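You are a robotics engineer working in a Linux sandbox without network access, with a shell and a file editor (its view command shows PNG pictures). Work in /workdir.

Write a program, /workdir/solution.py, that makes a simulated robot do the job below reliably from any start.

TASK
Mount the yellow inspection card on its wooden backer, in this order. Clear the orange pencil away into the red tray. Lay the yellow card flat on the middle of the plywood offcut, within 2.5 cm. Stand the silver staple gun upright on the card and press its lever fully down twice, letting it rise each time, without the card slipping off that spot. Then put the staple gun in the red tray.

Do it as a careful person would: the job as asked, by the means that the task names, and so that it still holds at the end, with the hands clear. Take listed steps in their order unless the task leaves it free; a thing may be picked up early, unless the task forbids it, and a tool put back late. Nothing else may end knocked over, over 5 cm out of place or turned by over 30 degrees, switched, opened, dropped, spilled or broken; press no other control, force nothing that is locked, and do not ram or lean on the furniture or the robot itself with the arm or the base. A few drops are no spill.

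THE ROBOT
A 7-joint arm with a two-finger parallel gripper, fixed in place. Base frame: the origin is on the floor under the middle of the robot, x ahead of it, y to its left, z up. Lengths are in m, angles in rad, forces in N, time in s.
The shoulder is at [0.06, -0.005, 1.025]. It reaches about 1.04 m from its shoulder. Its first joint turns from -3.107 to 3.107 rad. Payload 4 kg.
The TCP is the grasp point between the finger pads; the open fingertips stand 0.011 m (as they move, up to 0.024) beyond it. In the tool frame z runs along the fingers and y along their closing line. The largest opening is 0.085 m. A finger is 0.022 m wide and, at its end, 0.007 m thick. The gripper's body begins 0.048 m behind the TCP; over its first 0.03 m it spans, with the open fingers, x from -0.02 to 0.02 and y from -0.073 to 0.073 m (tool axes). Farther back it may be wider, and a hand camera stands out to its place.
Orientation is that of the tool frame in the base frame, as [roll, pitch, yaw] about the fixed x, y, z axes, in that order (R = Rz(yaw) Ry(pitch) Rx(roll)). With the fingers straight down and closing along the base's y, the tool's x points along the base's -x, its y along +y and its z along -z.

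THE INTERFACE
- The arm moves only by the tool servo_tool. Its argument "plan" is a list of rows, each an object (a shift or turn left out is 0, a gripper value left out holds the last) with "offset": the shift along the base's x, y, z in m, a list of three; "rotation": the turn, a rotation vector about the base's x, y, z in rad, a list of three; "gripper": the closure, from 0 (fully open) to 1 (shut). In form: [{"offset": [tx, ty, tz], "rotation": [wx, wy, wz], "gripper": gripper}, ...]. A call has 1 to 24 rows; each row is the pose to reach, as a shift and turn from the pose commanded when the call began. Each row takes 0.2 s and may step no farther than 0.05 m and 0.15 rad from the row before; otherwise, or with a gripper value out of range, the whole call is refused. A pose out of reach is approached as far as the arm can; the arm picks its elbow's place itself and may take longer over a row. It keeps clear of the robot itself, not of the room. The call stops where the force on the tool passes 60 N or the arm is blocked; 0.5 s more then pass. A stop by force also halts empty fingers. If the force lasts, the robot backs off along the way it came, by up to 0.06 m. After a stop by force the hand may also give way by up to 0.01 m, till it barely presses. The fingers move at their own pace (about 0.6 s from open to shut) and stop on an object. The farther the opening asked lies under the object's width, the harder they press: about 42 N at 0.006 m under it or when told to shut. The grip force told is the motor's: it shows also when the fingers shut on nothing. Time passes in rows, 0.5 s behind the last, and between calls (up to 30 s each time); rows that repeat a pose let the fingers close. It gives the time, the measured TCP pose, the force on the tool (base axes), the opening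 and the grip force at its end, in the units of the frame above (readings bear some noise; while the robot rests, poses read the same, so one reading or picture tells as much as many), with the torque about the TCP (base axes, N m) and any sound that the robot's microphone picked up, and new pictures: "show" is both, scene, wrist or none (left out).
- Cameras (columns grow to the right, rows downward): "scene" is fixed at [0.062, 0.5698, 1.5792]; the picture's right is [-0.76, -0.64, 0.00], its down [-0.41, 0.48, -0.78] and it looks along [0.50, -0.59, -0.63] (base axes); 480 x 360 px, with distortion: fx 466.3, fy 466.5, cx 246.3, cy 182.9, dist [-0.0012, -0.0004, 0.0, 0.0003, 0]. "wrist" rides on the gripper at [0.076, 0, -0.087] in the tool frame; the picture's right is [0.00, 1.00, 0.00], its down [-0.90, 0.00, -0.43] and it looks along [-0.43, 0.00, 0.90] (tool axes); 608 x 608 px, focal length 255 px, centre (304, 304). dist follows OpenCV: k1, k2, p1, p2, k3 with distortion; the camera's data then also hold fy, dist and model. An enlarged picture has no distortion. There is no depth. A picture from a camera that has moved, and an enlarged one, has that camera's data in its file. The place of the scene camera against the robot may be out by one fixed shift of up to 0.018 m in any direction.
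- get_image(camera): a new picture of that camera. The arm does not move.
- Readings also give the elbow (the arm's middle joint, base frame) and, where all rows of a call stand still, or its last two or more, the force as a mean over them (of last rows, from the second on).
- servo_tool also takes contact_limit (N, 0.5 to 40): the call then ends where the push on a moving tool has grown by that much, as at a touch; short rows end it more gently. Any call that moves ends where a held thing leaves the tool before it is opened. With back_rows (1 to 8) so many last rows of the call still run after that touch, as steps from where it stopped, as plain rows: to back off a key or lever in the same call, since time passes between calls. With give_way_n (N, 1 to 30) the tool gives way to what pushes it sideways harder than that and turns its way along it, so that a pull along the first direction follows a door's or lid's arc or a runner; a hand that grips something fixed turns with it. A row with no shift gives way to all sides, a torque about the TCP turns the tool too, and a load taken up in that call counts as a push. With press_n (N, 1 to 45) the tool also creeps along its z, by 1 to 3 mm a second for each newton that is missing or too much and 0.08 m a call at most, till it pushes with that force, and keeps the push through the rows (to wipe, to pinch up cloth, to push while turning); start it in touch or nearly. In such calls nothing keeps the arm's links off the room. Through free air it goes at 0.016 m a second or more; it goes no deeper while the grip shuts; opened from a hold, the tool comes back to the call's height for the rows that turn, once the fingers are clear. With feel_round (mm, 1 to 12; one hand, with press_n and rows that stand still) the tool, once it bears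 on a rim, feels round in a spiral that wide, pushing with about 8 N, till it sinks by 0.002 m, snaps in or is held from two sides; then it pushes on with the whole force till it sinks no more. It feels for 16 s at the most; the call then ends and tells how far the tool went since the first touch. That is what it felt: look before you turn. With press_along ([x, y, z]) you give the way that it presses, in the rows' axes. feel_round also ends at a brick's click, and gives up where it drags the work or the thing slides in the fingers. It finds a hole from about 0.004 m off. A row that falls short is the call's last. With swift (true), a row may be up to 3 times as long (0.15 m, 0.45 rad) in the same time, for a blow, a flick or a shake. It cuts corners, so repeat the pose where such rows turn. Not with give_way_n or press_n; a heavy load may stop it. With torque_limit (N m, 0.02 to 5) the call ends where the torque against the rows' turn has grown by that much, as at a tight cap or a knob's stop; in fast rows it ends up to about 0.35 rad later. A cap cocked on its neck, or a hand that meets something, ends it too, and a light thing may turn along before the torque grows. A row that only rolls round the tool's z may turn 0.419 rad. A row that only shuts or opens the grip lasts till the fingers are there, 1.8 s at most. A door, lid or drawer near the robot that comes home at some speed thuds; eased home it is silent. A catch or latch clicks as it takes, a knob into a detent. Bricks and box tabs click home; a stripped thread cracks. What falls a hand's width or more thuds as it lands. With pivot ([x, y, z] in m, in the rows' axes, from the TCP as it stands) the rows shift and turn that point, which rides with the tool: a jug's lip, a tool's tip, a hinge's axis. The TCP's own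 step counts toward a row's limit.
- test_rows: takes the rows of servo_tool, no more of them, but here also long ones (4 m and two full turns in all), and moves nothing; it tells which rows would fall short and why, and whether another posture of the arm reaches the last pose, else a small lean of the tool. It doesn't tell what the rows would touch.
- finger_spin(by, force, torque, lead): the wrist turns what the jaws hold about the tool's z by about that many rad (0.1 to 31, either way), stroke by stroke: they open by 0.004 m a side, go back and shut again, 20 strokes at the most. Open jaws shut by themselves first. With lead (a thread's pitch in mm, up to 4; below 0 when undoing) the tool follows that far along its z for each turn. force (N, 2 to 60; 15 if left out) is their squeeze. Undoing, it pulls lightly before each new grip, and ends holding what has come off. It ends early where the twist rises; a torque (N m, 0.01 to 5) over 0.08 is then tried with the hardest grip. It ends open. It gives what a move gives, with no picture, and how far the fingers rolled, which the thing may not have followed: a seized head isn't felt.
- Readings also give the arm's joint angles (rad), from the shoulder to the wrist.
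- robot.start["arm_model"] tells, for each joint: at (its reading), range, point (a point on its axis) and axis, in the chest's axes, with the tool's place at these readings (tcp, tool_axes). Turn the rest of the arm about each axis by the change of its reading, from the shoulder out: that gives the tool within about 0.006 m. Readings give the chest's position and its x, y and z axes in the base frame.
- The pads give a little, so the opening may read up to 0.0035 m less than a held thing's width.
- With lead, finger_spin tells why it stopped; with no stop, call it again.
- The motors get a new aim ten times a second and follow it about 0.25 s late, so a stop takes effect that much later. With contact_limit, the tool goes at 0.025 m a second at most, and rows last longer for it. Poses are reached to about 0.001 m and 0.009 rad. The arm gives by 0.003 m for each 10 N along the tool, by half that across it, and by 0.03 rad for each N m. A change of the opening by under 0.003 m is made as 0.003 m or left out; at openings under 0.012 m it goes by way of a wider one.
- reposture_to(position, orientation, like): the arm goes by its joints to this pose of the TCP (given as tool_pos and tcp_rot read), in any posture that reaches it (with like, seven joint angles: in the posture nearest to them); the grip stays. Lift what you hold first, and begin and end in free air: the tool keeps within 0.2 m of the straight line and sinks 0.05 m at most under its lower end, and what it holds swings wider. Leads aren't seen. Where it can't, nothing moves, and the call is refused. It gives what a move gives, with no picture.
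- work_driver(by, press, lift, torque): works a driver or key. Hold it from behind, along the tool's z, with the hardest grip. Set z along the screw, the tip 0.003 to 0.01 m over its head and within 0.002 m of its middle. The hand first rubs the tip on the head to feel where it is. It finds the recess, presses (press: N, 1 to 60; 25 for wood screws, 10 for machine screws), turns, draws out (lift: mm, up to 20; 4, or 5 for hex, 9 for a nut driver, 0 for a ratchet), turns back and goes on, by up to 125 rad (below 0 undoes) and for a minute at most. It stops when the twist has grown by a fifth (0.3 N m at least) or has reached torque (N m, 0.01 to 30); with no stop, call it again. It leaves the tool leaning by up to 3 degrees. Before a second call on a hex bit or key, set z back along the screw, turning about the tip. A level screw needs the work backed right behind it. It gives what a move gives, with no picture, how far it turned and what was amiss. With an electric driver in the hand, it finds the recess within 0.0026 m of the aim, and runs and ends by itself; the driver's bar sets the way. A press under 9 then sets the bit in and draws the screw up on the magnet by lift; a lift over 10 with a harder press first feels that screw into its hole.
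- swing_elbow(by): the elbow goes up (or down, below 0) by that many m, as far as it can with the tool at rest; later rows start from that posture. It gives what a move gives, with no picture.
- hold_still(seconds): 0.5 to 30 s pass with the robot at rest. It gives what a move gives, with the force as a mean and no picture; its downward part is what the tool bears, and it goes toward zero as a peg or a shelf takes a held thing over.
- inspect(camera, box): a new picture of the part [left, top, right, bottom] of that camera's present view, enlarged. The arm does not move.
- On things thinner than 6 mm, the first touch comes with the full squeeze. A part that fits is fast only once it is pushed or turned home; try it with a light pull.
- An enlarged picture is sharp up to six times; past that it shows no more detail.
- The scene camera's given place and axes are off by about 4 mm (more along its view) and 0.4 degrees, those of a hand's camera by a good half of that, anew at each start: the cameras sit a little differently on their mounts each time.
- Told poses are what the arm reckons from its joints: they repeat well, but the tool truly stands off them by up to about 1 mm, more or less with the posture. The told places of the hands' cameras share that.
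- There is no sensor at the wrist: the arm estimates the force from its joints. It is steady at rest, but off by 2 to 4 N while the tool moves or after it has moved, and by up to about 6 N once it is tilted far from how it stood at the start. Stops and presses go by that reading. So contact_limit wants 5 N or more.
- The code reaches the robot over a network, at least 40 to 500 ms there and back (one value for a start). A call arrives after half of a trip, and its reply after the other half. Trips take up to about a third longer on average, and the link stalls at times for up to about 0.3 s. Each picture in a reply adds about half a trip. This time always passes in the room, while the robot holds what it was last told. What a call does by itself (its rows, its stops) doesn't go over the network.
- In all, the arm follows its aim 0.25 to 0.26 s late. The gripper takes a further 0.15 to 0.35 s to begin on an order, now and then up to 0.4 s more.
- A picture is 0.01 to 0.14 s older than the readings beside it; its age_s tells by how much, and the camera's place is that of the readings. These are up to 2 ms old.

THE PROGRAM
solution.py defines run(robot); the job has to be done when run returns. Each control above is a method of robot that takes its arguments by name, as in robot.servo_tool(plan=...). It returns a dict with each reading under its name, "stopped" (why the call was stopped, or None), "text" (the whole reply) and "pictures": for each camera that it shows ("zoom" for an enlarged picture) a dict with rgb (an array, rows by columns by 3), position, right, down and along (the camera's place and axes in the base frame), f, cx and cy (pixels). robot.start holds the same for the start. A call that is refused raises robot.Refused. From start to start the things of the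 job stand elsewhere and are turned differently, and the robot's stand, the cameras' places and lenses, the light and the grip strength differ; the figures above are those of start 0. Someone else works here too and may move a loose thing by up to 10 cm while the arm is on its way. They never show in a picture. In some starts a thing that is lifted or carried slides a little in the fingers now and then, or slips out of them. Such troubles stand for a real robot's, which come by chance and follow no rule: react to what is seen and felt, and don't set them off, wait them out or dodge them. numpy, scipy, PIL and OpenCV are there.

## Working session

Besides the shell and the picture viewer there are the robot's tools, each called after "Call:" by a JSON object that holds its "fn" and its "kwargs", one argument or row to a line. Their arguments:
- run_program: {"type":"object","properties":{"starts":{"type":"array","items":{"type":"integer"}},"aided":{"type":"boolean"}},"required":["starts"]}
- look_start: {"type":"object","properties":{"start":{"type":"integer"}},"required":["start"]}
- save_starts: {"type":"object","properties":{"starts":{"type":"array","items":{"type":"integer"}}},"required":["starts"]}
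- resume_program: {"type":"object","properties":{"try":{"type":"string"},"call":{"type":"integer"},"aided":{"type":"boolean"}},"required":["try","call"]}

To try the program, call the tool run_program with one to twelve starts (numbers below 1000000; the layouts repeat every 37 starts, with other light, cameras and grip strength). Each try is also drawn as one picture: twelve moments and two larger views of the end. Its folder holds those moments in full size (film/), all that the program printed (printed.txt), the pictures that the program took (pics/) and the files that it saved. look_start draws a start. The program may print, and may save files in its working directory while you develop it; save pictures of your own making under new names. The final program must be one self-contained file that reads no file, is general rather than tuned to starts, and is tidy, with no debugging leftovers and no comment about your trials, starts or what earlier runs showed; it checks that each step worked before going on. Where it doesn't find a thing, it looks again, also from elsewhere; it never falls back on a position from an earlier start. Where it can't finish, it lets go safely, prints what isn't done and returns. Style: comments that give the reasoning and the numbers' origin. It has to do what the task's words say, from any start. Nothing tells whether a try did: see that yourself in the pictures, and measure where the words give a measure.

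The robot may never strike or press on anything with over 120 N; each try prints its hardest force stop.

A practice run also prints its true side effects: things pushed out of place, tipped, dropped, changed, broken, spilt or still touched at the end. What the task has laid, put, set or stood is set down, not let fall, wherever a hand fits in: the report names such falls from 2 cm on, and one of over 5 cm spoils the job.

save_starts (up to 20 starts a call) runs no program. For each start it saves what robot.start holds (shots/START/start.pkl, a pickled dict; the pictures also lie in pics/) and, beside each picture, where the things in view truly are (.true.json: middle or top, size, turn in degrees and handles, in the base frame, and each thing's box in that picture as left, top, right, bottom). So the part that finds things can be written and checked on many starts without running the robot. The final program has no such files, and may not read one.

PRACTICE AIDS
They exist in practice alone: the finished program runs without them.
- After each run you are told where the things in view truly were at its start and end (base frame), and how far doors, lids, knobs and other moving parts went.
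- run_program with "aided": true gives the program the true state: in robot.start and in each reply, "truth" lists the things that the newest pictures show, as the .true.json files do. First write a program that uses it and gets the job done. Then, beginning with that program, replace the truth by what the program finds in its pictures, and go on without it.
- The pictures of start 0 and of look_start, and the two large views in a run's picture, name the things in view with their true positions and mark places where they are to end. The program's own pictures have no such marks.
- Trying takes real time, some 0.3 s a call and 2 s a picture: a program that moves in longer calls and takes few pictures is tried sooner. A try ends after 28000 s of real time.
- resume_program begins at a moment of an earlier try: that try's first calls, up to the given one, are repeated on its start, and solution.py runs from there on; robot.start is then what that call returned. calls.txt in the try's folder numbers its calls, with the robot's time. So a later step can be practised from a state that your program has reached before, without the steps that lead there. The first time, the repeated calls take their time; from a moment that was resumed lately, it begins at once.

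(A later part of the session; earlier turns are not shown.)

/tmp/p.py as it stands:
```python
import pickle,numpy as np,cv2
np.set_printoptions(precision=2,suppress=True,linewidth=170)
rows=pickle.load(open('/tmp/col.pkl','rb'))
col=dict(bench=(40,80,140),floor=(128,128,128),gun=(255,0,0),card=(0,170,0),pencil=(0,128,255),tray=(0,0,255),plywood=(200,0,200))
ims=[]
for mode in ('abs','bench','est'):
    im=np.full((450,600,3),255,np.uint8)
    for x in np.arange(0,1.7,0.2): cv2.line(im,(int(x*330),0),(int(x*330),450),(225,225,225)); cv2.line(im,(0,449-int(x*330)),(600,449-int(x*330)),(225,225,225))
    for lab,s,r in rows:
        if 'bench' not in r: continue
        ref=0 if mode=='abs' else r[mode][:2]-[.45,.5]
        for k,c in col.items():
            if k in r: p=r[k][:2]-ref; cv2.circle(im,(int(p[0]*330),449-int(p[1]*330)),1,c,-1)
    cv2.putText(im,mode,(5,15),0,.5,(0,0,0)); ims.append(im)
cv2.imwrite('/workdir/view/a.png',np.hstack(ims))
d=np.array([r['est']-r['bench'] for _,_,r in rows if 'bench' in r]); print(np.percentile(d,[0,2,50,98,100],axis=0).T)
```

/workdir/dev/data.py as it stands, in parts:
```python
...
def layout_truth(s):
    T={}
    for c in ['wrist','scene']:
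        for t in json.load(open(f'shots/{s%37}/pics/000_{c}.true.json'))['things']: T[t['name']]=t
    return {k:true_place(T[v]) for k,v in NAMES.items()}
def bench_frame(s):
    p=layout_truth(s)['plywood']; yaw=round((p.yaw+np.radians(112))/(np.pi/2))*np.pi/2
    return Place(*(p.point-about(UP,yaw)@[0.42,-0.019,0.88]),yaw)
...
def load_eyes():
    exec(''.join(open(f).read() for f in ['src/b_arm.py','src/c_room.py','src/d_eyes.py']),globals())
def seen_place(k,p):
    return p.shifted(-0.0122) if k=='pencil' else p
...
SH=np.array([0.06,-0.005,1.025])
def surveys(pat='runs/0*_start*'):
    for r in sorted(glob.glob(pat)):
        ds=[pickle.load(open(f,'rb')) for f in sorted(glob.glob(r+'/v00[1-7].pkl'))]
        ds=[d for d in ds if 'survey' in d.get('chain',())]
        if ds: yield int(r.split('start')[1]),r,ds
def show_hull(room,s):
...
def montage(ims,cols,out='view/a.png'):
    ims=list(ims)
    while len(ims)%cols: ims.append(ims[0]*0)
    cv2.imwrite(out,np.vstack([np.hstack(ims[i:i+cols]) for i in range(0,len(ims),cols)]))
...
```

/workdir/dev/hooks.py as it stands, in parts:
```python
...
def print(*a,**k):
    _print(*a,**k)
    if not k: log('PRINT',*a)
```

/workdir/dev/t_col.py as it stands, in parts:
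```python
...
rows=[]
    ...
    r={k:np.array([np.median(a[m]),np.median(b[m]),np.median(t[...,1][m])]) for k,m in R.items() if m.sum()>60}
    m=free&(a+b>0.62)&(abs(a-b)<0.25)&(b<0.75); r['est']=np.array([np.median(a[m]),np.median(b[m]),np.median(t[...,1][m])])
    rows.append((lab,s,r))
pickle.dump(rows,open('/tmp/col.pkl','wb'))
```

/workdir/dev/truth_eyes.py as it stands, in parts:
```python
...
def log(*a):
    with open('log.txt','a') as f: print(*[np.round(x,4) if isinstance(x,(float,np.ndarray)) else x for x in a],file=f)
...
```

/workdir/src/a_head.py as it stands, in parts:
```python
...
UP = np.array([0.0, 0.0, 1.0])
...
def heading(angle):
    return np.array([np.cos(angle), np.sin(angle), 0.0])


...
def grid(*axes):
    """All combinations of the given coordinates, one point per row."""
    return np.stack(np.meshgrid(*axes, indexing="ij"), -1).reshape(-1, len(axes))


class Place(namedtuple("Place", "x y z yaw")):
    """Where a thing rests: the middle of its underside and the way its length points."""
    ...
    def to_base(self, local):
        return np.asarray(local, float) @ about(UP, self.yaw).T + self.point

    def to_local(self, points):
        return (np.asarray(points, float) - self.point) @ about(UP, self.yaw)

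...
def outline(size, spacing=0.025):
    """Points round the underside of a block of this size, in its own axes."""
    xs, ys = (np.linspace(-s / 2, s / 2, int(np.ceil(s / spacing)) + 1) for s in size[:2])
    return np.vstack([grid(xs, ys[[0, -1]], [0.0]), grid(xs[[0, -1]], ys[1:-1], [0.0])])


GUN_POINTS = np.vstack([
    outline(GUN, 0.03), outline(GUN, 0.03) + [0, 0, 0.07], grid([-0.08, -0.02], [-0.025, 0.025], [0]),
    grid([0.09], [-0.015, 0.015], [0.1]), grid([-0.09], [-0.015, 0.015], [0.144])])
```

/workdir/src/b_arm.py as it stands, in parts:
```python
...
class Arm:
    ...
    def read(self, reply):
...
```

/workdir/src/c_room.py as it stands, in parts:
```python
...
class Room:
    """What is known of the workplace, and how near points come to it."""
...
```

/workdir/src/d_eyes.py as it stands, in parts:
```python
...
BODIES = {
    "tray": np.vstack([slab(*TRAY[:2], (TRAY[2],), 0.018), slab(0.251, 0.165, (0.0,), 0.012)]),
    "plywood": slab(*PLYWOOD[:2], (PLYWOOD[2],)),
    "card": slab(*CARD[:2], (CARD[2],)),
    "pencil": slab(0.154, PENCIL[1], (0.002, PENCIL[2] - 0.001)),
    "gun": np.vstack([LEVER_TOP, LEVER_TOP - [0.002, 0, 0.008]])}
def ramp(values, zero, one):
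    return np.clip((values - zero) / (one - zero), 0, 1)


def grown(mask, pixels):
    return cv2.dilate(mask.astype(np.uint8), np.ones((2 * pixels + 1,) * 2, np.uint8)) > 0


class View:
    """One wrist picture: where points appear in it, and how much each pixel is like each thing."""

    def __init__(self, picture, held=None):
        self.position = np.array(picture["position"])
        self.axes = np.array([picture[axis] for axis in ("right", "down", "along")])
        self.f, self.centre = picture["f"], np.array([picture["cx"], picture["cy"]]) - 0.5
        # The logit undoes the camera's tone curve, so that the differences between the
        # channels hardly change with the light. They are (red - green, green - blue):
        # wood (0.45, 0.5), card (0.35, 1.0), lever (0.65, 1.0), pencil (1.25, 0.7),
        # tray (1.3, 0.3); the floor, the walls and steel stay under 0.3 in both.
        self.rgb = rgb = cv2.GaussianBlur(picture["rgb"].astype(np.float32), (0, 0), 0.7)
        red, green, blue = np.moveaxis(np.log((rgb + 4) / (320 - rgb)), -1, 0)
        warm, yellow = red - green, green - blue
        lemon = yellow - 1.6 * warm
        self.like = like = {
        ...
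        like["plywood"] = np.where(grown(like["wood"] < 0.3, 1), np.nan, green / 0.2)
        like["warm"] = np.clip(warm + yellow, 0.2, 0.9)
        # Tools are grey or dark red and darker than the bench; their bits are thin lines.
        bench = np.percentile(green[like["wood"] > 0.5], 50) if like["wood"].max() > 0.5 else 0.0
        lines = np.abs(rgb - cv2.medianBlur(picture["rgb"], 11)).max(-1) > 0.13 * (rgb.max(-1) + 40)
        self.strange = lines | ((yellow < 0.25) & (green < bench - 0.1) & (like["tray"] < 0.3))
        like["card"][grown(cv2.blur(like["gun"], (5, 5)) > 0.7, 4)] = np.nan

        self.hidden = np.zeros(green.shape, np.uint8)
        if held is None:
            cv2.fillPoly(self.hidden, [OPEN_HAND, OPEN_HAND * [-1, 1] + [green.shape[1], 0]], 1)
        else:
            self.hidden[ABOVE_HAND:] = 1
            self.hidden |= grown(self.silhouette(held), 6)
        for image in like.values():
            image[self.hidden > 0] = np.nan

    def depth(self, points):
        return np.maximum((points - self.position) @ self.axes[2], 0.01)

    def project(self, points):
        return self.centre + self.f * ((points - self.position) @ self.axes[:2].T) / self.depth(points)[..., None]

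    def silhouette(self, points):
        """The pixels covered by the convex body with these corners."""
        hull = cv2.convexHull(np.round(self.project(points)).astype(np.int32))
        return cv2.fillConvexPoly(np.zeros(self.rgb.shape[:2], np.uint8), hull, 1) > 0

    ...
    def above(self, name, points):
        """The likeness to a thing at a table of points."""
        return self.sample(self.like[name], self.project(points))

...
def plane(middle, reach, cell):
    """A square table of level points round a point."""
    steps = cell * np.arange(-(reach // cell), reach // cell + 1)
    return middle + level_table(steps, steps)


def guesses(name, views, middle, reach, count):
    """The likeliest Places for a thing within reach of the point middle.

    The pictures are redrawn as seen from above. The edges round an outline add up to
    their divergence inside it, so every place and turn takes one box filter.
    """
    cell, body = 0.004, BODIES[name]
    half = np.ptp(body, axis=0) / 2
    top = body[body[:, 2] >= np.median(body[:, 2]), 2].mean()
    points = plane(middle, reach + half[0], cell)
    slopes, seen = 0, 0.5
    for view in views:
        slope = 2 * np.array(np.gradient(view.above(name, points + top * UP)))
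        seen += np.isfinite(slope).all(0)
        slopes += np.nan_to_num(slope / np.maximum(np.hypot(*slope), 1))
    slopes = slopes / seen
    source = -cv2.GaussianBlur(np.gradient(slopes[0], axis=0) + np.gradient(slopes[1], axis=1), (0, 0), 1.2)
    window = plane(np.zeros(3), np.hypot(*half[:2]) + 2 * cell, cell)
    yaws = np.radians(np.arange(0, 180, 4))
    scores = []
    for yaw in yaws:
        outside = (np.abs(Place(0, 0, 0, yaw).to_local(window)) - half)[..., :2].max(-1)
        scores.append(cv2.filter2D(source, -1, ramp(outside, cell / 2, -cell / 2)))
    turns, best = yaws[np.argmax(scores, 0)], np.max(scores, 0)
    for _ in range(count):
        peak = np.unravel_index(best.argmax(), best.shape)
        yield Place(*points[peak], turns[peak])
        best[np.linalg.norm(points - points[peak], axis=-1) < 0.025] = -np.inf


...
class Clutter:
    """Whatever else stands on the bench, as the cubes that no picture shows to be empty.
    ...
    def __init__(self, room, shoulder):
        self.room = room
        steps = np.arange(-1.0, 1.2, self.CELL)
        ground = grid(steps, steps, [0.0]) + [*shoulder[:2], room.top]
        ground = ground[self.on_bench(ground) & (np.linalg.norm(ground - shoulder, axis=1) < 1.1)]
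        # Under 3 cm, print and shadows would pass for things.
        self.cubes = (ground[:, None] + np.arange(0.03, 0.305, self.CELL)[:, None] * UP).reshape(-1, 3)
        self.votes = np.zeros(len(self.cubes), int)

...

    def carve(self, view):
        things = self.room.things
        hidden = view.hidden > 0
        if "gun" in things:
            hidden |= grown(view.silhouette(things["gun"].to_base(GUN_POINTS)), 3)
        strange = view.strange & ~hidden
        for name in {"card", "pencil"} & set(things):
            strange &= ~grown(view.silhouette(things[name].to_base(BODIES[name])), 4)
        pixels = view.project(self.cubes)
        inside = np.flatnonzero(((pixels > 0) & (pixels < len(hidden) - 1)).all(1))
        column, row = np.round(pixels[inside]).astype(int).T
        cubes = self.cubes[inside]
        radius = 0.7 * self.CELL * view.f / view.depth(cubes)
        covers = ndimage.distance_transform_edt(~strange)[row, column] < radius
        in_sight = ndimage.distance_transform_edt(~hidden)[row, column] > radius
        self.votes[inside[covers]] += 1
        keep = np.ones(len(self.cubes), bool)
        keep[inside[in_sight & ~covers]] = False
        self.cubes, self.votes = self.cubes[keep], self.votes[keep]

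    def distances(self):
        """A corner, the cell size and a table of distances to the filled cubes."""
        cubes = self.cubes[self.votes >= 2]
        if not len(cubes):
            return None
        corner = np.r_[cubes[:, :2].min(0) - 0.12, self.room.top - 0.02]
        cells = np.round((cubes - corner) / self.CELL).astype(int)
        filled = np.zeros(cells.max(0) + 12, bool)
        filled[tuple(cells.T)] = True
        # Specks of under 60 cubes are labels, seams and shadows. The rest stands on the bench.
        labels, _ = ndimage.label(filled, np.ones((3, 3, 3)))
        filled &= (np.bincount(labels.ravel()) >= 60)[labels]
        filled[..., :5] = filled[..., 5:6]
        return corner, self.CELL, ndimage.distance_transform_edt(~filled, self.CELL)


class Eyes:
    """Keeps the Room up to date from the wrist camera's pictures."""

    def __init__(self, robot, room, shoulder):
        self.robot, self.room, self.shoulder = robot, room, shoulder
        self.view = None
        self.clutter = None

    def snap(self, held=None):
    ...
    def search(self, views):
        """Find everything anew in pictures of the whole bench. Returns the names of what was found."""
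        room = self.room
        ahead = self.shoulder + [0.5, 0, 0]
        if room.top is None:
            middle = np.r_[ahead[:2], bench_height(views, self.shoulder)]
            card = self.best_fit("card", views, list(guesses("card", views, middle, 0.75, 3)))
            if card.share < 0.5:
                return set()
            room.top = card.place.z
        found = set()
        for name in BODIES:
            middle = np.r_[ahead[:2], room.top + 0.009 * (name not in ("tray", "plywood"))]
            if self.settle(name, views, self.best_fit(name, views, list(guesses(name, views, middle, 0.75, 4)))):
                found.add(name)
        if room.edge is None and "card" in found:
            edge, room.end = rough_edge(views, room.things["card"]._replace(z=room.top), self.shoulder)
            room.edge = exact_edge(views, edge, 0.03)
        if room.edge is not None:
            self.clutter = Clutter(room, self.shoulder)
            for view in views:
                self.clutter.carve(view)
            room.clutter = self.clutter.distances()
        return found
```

View /workdir/view/a.png

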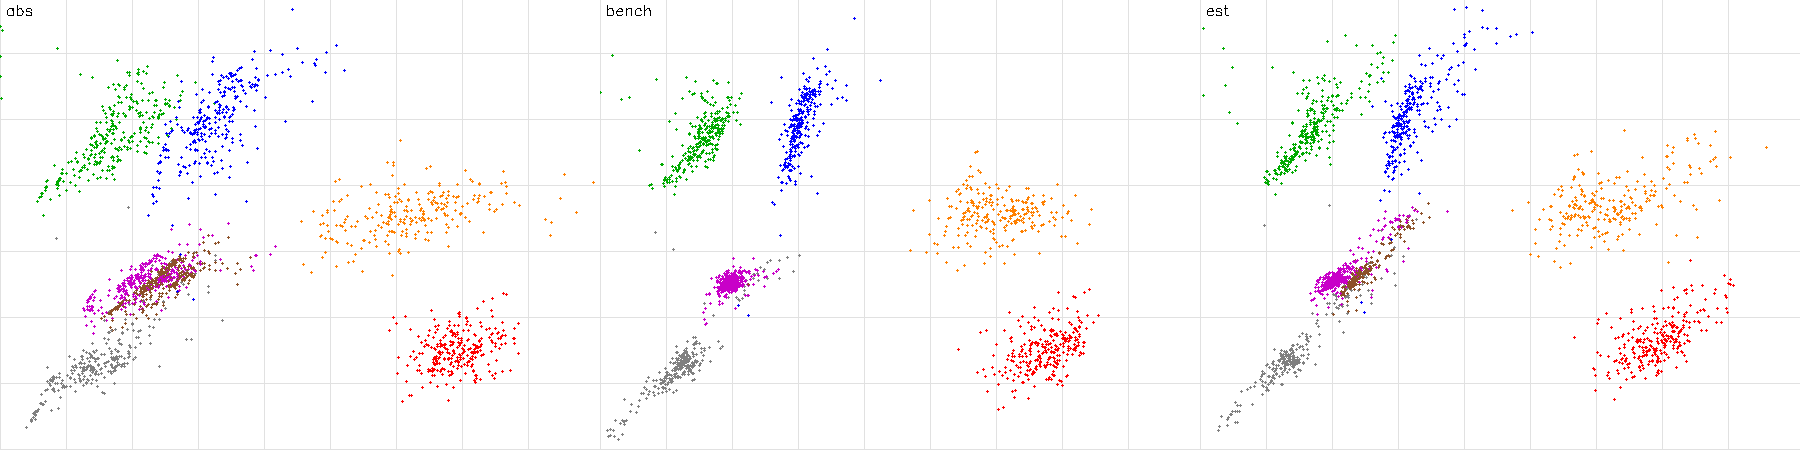

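```bash
cd /workdir && python3 - <<'EOF'
s=open('src/d_eyes.py').read()
i=s.index("        # The logit undoes"); j=s.index("        self.hidden = np.zeros(")
s=s[:i]+'''        # The logit undoes the camera's tone curve. Light and colour cast then only add
        # to the tones, so they drop out against the bench's own tones.
        self.rgb = rgb = cv2.GaussianBlur(picture["rgb"].astype(np.float32), (0, 0), 0.7)
        red, green, blue = np.moveaxis(np.log((rgb + 4) / (320 - rgb)), -1, 0)
        tones = np.dstack([red - green, green - blue, green])
        warm, yellow, light = np.moveaxis(tones - wood_tones(tones[::4, ::4].reshape(-1, 3)), -1, 0)
        # Measured (warm, yellow): card (-0.12, 0.45), lever (0.15, 0.47), pencil (0.75, 0.2),
        # tray (0.9, -0.2), floor (-0.2, -0.25). Each limit lies midway between two of these.
        amber = warm - 0.2 * (yellow - 0.45)
        self.like = like = {
            "card": ramp(yellow - 0.3 * warm, 0.12, 0.28) * ramp(yellow, 0.0, 0.1) * ramp(amber, 0.07, -0.01),
            "gun": ramp(yellow, 0.12, 0.26) * ramp(amber, -0.01, 0.07) * ramp(yellow - warm, -0.2, -0.05),
            "pencil": ramp(warm, 0.25, 0.45) * ramp(yellow - 0.15 * warm, -0.18, -0.02) * ramp(yellow - warm, -0.1, -0.25),
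            "tray": ramp(warm, 0.3, 0.55) * ramp(warm - yellow, 0.55, 0.8),
            "wood": ramp(abs(yellow), 0.26, 0.16) * ramp(abs(yellow - warm), 0.3, 0.2),
            "warm": np.clip(warm + yellow, -0.6, 0.0)}
        # The plywood has the bench's colour, but is about 0.3 lighter. NaN means hidden.
        like["plywood"] = np.where(grown(like["wood"] < 0.3, 1), np.nan, light / 0.3)
        like["card"][grown(cv2.blur(like["gun"], (5, 5)) > 0.7, 4)] = np.nan
        # Tools are grey or dark red and darker than the bench; their bits are thin lines.
        self.dark = (yellow < -0.22) & (light < -0.1) & (like["tray"] < 0.3)
        self.lines = np.abs(rgb - cv2.medianBlur(picture["rgb"], 11)).max(-1) > 0.13 * (rgb.max(-1) + 40)

'''+s[j:]
s=s.replace('''class View:''','''def wood_tones(tones):
    """The bench's tones: the first large cluster met on the way from deep brown to grey."""
    middle = np.array([0.62, 0.6, 0.0], np.float32)
    for _ in range(12):
        weights = np.exp(-(((tones - middle)[:, :2] / 0.08) ** 2).sum(1)) + 1e-12
        middle = weights @ tones / weights.sum()
    return middle


class View:''')
i=s.index("    The pictures are redrawn as seen from above."); j=s.index("    turns, best = yaws")
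s=s[:i]+'''    The pictures are redrawn as seen from above. For every place and turn, the edges
    that face the right way are summed along the four sides of the thing's outline.
    """
    cell, body = 0.004, BODIES[name]
    half = np.ptp(body, axis=0)[:2] / 2
    top = body[body[:, 2] >= np.median(body[:, 2]), 2].mean()
    points = plane(middle, reach + half[0], cell)
    slopes = np.array([np.gradient(view.above(name, points + top * UP)) for view in views])
    seen = np.isfinite(slopes).all(1).sum(0)
    slopes = np.nan_to_num(slopes)
    window = plane(np.zeros(3), np.hypot(*half) + 3 * cell, cell)
    yaws = np.radians(np.arange(0, 180, 4))
    scores = np.zeros((len(yaws), *seen.shape), np.float32)
    for score, yaw in zip(scores, yaws):
        for quarter in range(4):
            side = Place(0, 0, 0, yaw + quarter * np.pi / 2)
            out, along, _ = np.moveaxis(side.to_local(window), -1, 0)
            line = np.exp(-((out - half[quarter % 2]) / 0.006) ** 2) * (abs(along) < half[1 - quarter % 2])
            cos, sin = heading(side.yaw)[:2].astype(np.float32)
            drop = ramp(-cos * slopes[:, 0] - sin * slopes[:, 1], 0.15, 0.45).sum(0) / (seen + 0.5)
            score += cv2.filter2D(drop.astype(np.float32), -1, line)
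'''+s[j:]
s=s.replace("strange = view.strange & ~hidden","strange = (view.dark | view.lines) & ~hidden")
open('src/d_eyes.py','w').write(s)
s=open('dev/t_col.py').read()
i=s.index("    m=free&(a+b>0.62)"); j=s.index("    rows.append")
s=s[:i]+"    r['est']=wood_tones(np.dstack([a,b,t[...,1]])[::4,::4].reshape(-1,3))\n"+s[j:]
open('dev/t_col.py','w').write(s)
EOF
python3 dev/t_col.py; python3 /tmp/p.py; python3 - <<'EOF'
import pickle,numpy as np
for l,s,r in pickle.load(open('/tmp/col.pkl','rb')):
    if 'bench' in r and abs(r['est']-r['bench'])[:2].max()>0.07: print(l,r['est'].round(2),r['bench'].round(2))
EOF
cp view/a.png view/b.png; python3 dev/t_search.py 'runs/011*'
```

```text
[[-0.05 -0.03 -0.01  0.25  0.53]
 [-0.05 -0.03 -0.    0.06  0.35]
 [-1.58 -0.33 -0.01  0.27  0.59]]
s29 [ 0.41  0.72 -0.49] [ 0.34  0.36 -0.55]
s1018 [ 0.46  0.72 -0.37] [ 0.41  0.4  -0.67]
s1025 [ 0.87  0.54 -0.81] [ 0.34  0.37 -0.67]
s1039 [ 0.64  0.53 -0.95] [ 0.39  0.47 -0.62]
009_1/v012.pkl [ 0.58  0.59 -0.09] [ 0.48  0.47 -0.52]
010_28/v001.pkl [ 0.64  0.38 -1.48] [ 0.36  0.43 -0.95]
010_28/v005.pkl [ 0.7   0.44 -1.6 ] [ 0.36  0.44 -0.91]
010_28/v006.pkl [ 0.63  0.42 -1.7 ] [ 0.35  0.43 -1.  ]
010_28/v007.pkl [ 0.65  0.47 -1.66] [ 0.33  0.41 -0.87]
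010_28/v009.pkl [ 0.74  0.48 -1.15] [ 0.32  0.4  -0.98]
010_28/v018.pkl [ 0.73  0.39 -2.54] [ 0.37  0.44 -0.97]
010_28/v030.pkl [ 0.48  0.43 -1.3 ] [ 0.37  0.45 -0.68]
011_36/v004.pkl [ 0.42  0.5  -0.41] [ 0.41  0.41 -0.13]
011_66/v004.pkl [0.73 0.6  0.09] [0.72 0.5  0.01]
runs/011_start21 top 3.0 missing set() 12.2s edge 0.0003 -0.07 end 0.295
   tray [ 2.8  1.1 -0.6  0.2] 0.62 plywood [-2.2  2.3 -2.  -0.3] 0.89 card [2.9 0.2 2.8 0.1] 0.91 pencil [-0.9  3.2  0.6  0.1] 0.90 gun [-0.4  2.4  1.8  0. ] 0.90
runs/011_start28 top 0.1 missing set() 12.6s edge -0.0005 -0.07 end 0.296
   tray [-0.2 -0.1 -1.4  0.2] 0.86 plywood [ 0.8 -1.  -0.7 -0.5] 0.91 card [-1.9 -0.5  0.1  0.2] 0.89 pencil [ 0.8 -1.3 -0.8 -0.1] 0.92 gun [ 0.6 -0.8  1.8 -0. ] 0.85
runs/011_start36 top 0.3 missing set() 11.8s edge 0.0035 0.21 end 0.307
   tray [ 1.4 -4.4  1.5 -0. ] 0.74 plywood [-4.3  0.6 -1.6 -0.1] 0.91 card [1.6 2.5 0.3 0.1] 0.86 pencil [-2.9  2.2  3.2  0.5] 0.95 gun [-3.9  0.7 -0.9  0.6] 0.87
runs/011_start38 top -0.9 missing set() 11.8s edge 0.0015 0.28 end 0.313
   tray [-2.4 -0.3 -2.5 -0.3] 0.85 plywood [-2.6  1.2 -4.7 -0.2] 0.88 card [ 3.6  1.7 -0.4 -0.1] 0.88 pencil [-1.6  2.3 -2.6  0.4] 0.90 gun [ 1.9 -2.1 -2.1 -0.2] 0.92
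runs/011_start51 top 1.6 missing set() 12.3s edge -0.0038 -0.21 end 0.3
   tray [0.4 2.7 3.4 0.1] 0.83 plywood [ 1.5  1.4 -0.9 -0.5] 0.90 card [ 1.2 -3.8  1.6 -0.1] 0.86 pencil [ 2.5  1.3 -0.4  0.1] 0.95 gun [-1.7 -1.7  2.3  0.3] 0.87
runs/011_start66 top 5.4 missing set() 13.1s edge 0.0024 0.34 end 0.291
   tray [-2.7  1.3  7.5  0.4] 0.75 plywood [-1.3  0.2  4.2 -0.1] 0.91 card [1.8 2.4 5.5 0.1] 0.93 pencil [-0.9  0.7  4.4  0.5] 0.93 gun [-1.3  0.3  6.3  0.4] 0.93
runs/011_start67 top 3.7 missing set() 12.8s edge 0.002 0.0 end 0.299
   tray [-4.8 -0.2  5.2  0.2] 0.79 plywood [-0.4 -2.5  2.4 -0.4] 0.92 card [-3.8  1.   3.7 -0.2] 0.93 pencil [-1.1 -2.2  4.2  0.2] 0.92 gun [ 3.   0.5  4.8 -0.3] 0.89
runs/011_start9 top -0.2 missing set() 12.1s edge -0.0001 -0.56 end 0.284
   tray [-4.4 -0.6  0.1  0.1] 0.70 plywood [-0.6 -2.7 -1.7 -0.1] 0.89 card [-4.3  2.8 -0.1  0.1] 0.87 pencil [-0.4 -2.7 -1.1  0.4] 0.94 gun [-2.5 -3.3  2.7  0.1] 0.91
```

View /workdir/view/b.png

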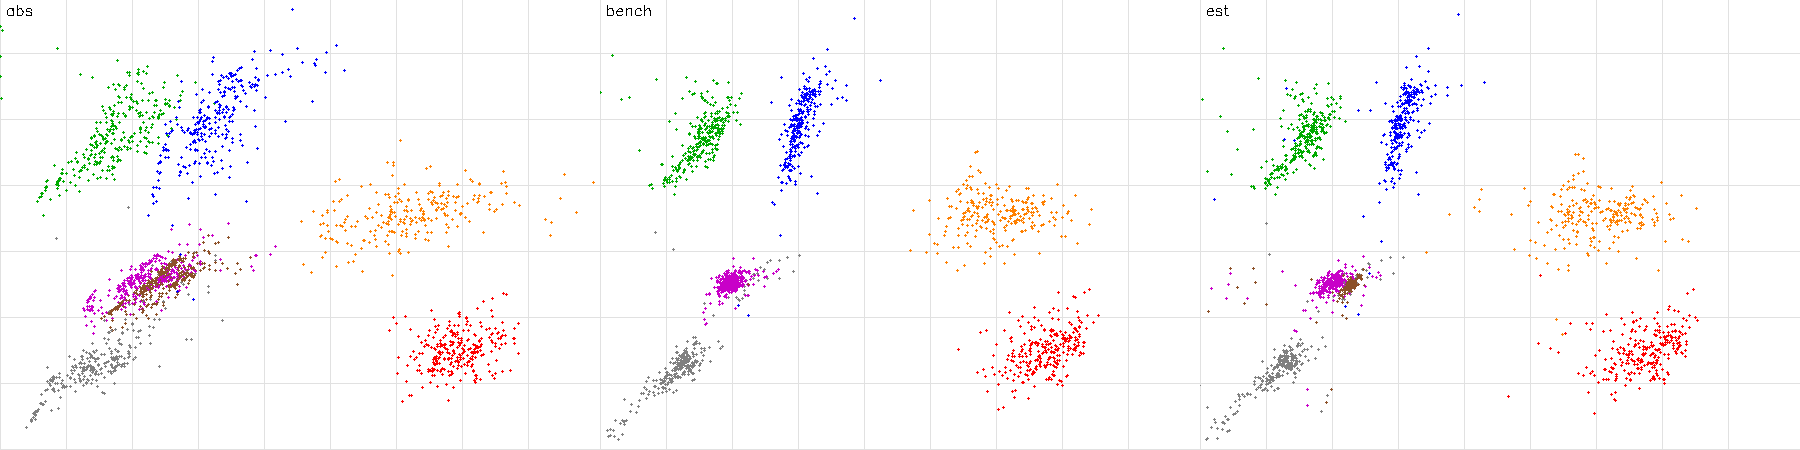

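```bash
cd /workdir && python3 - <<'EOF'
s=open('src/d_eyes.py').read()
i=s.index("def wood_tones"); j=s.index("class View:")
s=s[:i]+'''def wood_tones(tones):
    """The bench's tones: the commonest brown, where deeper ones count more than the floor's."""
    warm, yellow, _ = tones.T
    brown = (abs(warm - yellow) < 0.25) * np.exp(4 * np.minimum(warm + yellow, 1.3))
    steps = np.arange(0.2, 0.8, 0.02)
    counts = ndimage.gaussian_filter(np.histogram2d(warm, yellow, (steps, steps), weights=brown)[0], 1.5)
    peak = steps[list(np.unravel_index(counts.argmax(), counts.shape))] + 0.01
    weights = np.exp(-(((tones[:, :2] - peak) / 0.08) ** 2).sum(1)) + 1e-12
    return (weights @ tones / weights.sum()).astype(np.float32)


'''+s[j:]
s=s.replace("cell, body = 0.004, BODIES[name]","cell, body = 0.005, BODIES[name]").replace("np.arange(0, 180, 4)","np.arange(0, 180, 5)").replace("middle, 0.75,","middle, 0.55,")
s=s.replace("points = plane(middle, reach + half[0], cell)","points = plane(middle, reach + half[1], cell)")
open('src/d_eyes.py','w').write(s)
EOF
python3 dev/t_col.py; python3 /tmp/p.py; python3 - <<'EOF'
import pickle,numpy as np
for l,s,r in pickle.load(open('/tmp/col.pkl','rb')):
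    if 'bench' in r and abs(r['est']-r['bench'])[:2].max()>0.06: print(l,r['est'].round(2),r['bench'].round(2))
EOF
cat > dev/t_hull.py <<'EOF'
exec(open('dev/data.py').read()); load_eyes()
np.set_printoptions(precision=1,suppress=True,linewidth=170)
def drills(o):
    out=[]
    for x,y,a in ((0.748,0.07,80),(0.852,-0.012,110)):
        pl=Place(*o.to_base([x,y,0.88]),o.yaw+np.radians(a))
        body=np.vstack([grid(np.arange(-.04,.07,.01),[-.03,0,.03],[.035,.06]),grid([0.007],[-.015,.015],np.arange(.08,.2,.01)),grid(np.arange(-.055,.08,.01),[-.025,0,.025],[.19,.208,.228])])
        bit=grid(np.arange(.08,.171,.01),[0],[.208]); out.append((pl.to_base(body),pl.to_base(bit)))
    return out
ims=[]
for s,r,ds in surveys(sys.argv[1]):
    views=[View(d['pic']) for d in ds]; room=Room(); T=layout_truth(s); o=bench_frame(s)
    room.things.update({k:seen_place(k,T[k]) for k in T}); room.top=0.88; room.edge=Place(*o.to_base([0.7,-0.2,0.88]),o.yaw-np.pi/2); room.end=-0.4
    c=Clutter(room,SH); D=drills(o); txt=[]
    later=[View(pickle.load(open(f,'rb'))['pic']) for f in sorted(glob.glob(r+'/v00[67].pkl'))]
    for vs in (views[:3],views[3:4],later):
        for v in vs: c.carve(v)
        room.clutter=corner,cell,field=c.distances(); ims.append(show_hull(room,s))
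        dist=lambda P:ndimage.map_coordinates(field,((P-corner)/cell).T,order=1,cval=1).max()*1000
        cubes=np.argwhere(field==0)*cell+corner; allp=np.vstack([np.vstack(d) for d in D])
        far=np.linalg.norm(cubes[:,None]-allp,axis=2).min(1)>0.04; l=o.to_local(cubes)
        txt.append(f'miss {np.array([dist(p) for d in D for p in d]).round().astype(int)} phantom {int((far&(l[:,0]<0.8)).sum())}')
    print(s,*txt,sep=' | ')
montage([cv2.resize(i,None,fx=0.8,fy=0.8,interpolation=cv2.INTER_AREA) for i in ims],6)
EOF
python3 - <<'EOF'
s=open('/workdir/src/d_eyes.py').read()
i=s.index("    def carve(self, view):"); j=s.index("class Eyes:")
s=s[:i]+'''    def carve(self, view):
        things = self.room.things
        hidden = view.hidden > 0
        if "gun" in things:
            hidden |= grown(view.silhouette(things["gun"].to_base(GUN_POINTS)), 3)
        printed = hidden.copy()
        for name in {"card", "pencil", "plywood"} & set(things):
            printed |= grown(view.silhouette(things[name].to_base(BODIES[name])), 4)
        pixels = view.project(self.cubes)
        inside = np.flatnonzero(((pixels > 0) & (pixels < len(hidden) - 1)).all(1))
        column, row = np.round(pixels[inside]).astype(int).T
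        radius = np.minimum(0.7 * self.CELL * view.f / view.depth(self.cubes[inside]), 7)

        def covers(mask):
            return ndimage.distance_transform_edt(~mask)[row, column] < radius
        dark, lines = covers(view.dark & ~hidden), covers(view.lines & ~printed)
        self.votes[inside] += np.maximum(dark, 0.5 * lines)
        keep = np.ones(len(self.cubes), bool)
        keep[inside[~(dark | lines | covers(hidden))]] = False
        self.cubes, self.votes = self.cubes[keep], self.votes[keep]

    def distances(self):
        """A corner, the cell size and a table of distances to the filled cubes."""
        cubes = self.cubes[self.votes >= 2]
        if not len(cubes):
            return None
        corner = np.r_[cubes[:, :2].min(0) - 0.12, self.room.top - 0.02]
        cells = np.round((cubes - corner) / self.CELL).astype(int)
        filled = np.zeros(cells.max(0) + 12, bool)
        filled[tuple(cells.T)] = True
        # A real thing stands on the bench, on more than a label's or a seam's few cubes.
        labels, count = ndimage.label(filled, np.ones((3, 3, 3)))
        filled &= (np.bincount(labels[..., 5].ravel(), minlength=count + 1) >= 25)[labels]
        filled[..., :5] = filled[..., 5:6]
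        return corner, self.CELL, ndimage.distance_transform_edt(~filled, self.CELL)


'''+s[j:]
s=s.replace("self.votes = np.zeros(len(self.cubes), int)","self.votes = np.zeros(len(self.cubes))")
open('/workdir/src/d_eyes.py','w').write(s)
EOF
python3 dev/t_hull.py 'runs/011*'
```

```text
[[-0.19 -0.02 -0.    0.05  0.14]
 [-0.16 -0.02  0.    0.07  0.14]
 [-0.36 -0.21 -0.    0.31  0.68]]
s1029 [0.78 0.67 0.29] [0.69 0.65 0.15]
s1037 [0.7  0.68 0.12] [ 0.63  0.65 -0.06]
009_1/v001.pkl [0.63 0.6  0.31] [ 0.49  0.51 -0.37]
009_1/v012.pkl [0.62 0.6  0.03] [ 0.48  0.47 -0.52]
010_21/v003.pkl [ 0.57  0.67 -0.57] [ 0.48  0.53 -0.39]
010_21/v006.pkl [ 0.22  0.3  -0.45] [ 0.41  0.46 -0.89]
010_21/v011.pkl [ 0.56  0.63 -0.66] [ 0.47  0.51 -0.35]
011_21/v006.pkl [ 0.55  0.6  -0.64] [ 0.5   0.54 -0.4 ]
011_36/v004.pkl [ 0.46  0.52 -0.41] [ 0.41  0.41 -0.13]
011_51/v005.pkl [ 0.48  0.46 -0.53] [ 0.45  0.4  -0.54]
011_51/v006.pkl [ 0.52  0.57 -0.84] [ 0.46  0.43 -0.65]
011_66/v004.pkl [0.73 0.61 0.1 ] [0.72 0.5  0.01]
21 | miss [19 58 41  9] phantom 1381 | miss [18 19 14  1] phantom 1041 | miss [18 19 14  1] phantom 936
28 | miss [33 83 73 15] phantom 1101 | miss [17 25 44  4] phantom 813 | miss [17 25 44  4] phantom 646
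36 | miss [34 70 63 31] phantom 1061 | miss [16 23 35  0] phantom 711 | miss [16 24 35  2] phantom 548
38 | miss [15 58 41  3] phantom 1135 | miss [15 19 14  1] phantom 1146 | miss [15 19 14  1] phantom 908
51 | miss [21 73 80  4] phantom 1291 | miss [21 28 44  2] phantom 798 | miss [21 28 44  4] phantom 616
66 | miss [29 73 87  9] phantom 1615 | miss [20 23 44  4] phantom 989 | miss [20 23 44  4] phantom 750
67 | miss [33 74 82 11] phantom 1256 | miss [17 33 44  3] phantom 834 | miss [17 33 44  3] phantom 660
9 | miss [16 73 83  7] phantom 1557 | miss [14 22 44  4] phantom 1194 | miss [17 22 44  4] phantom 797
```

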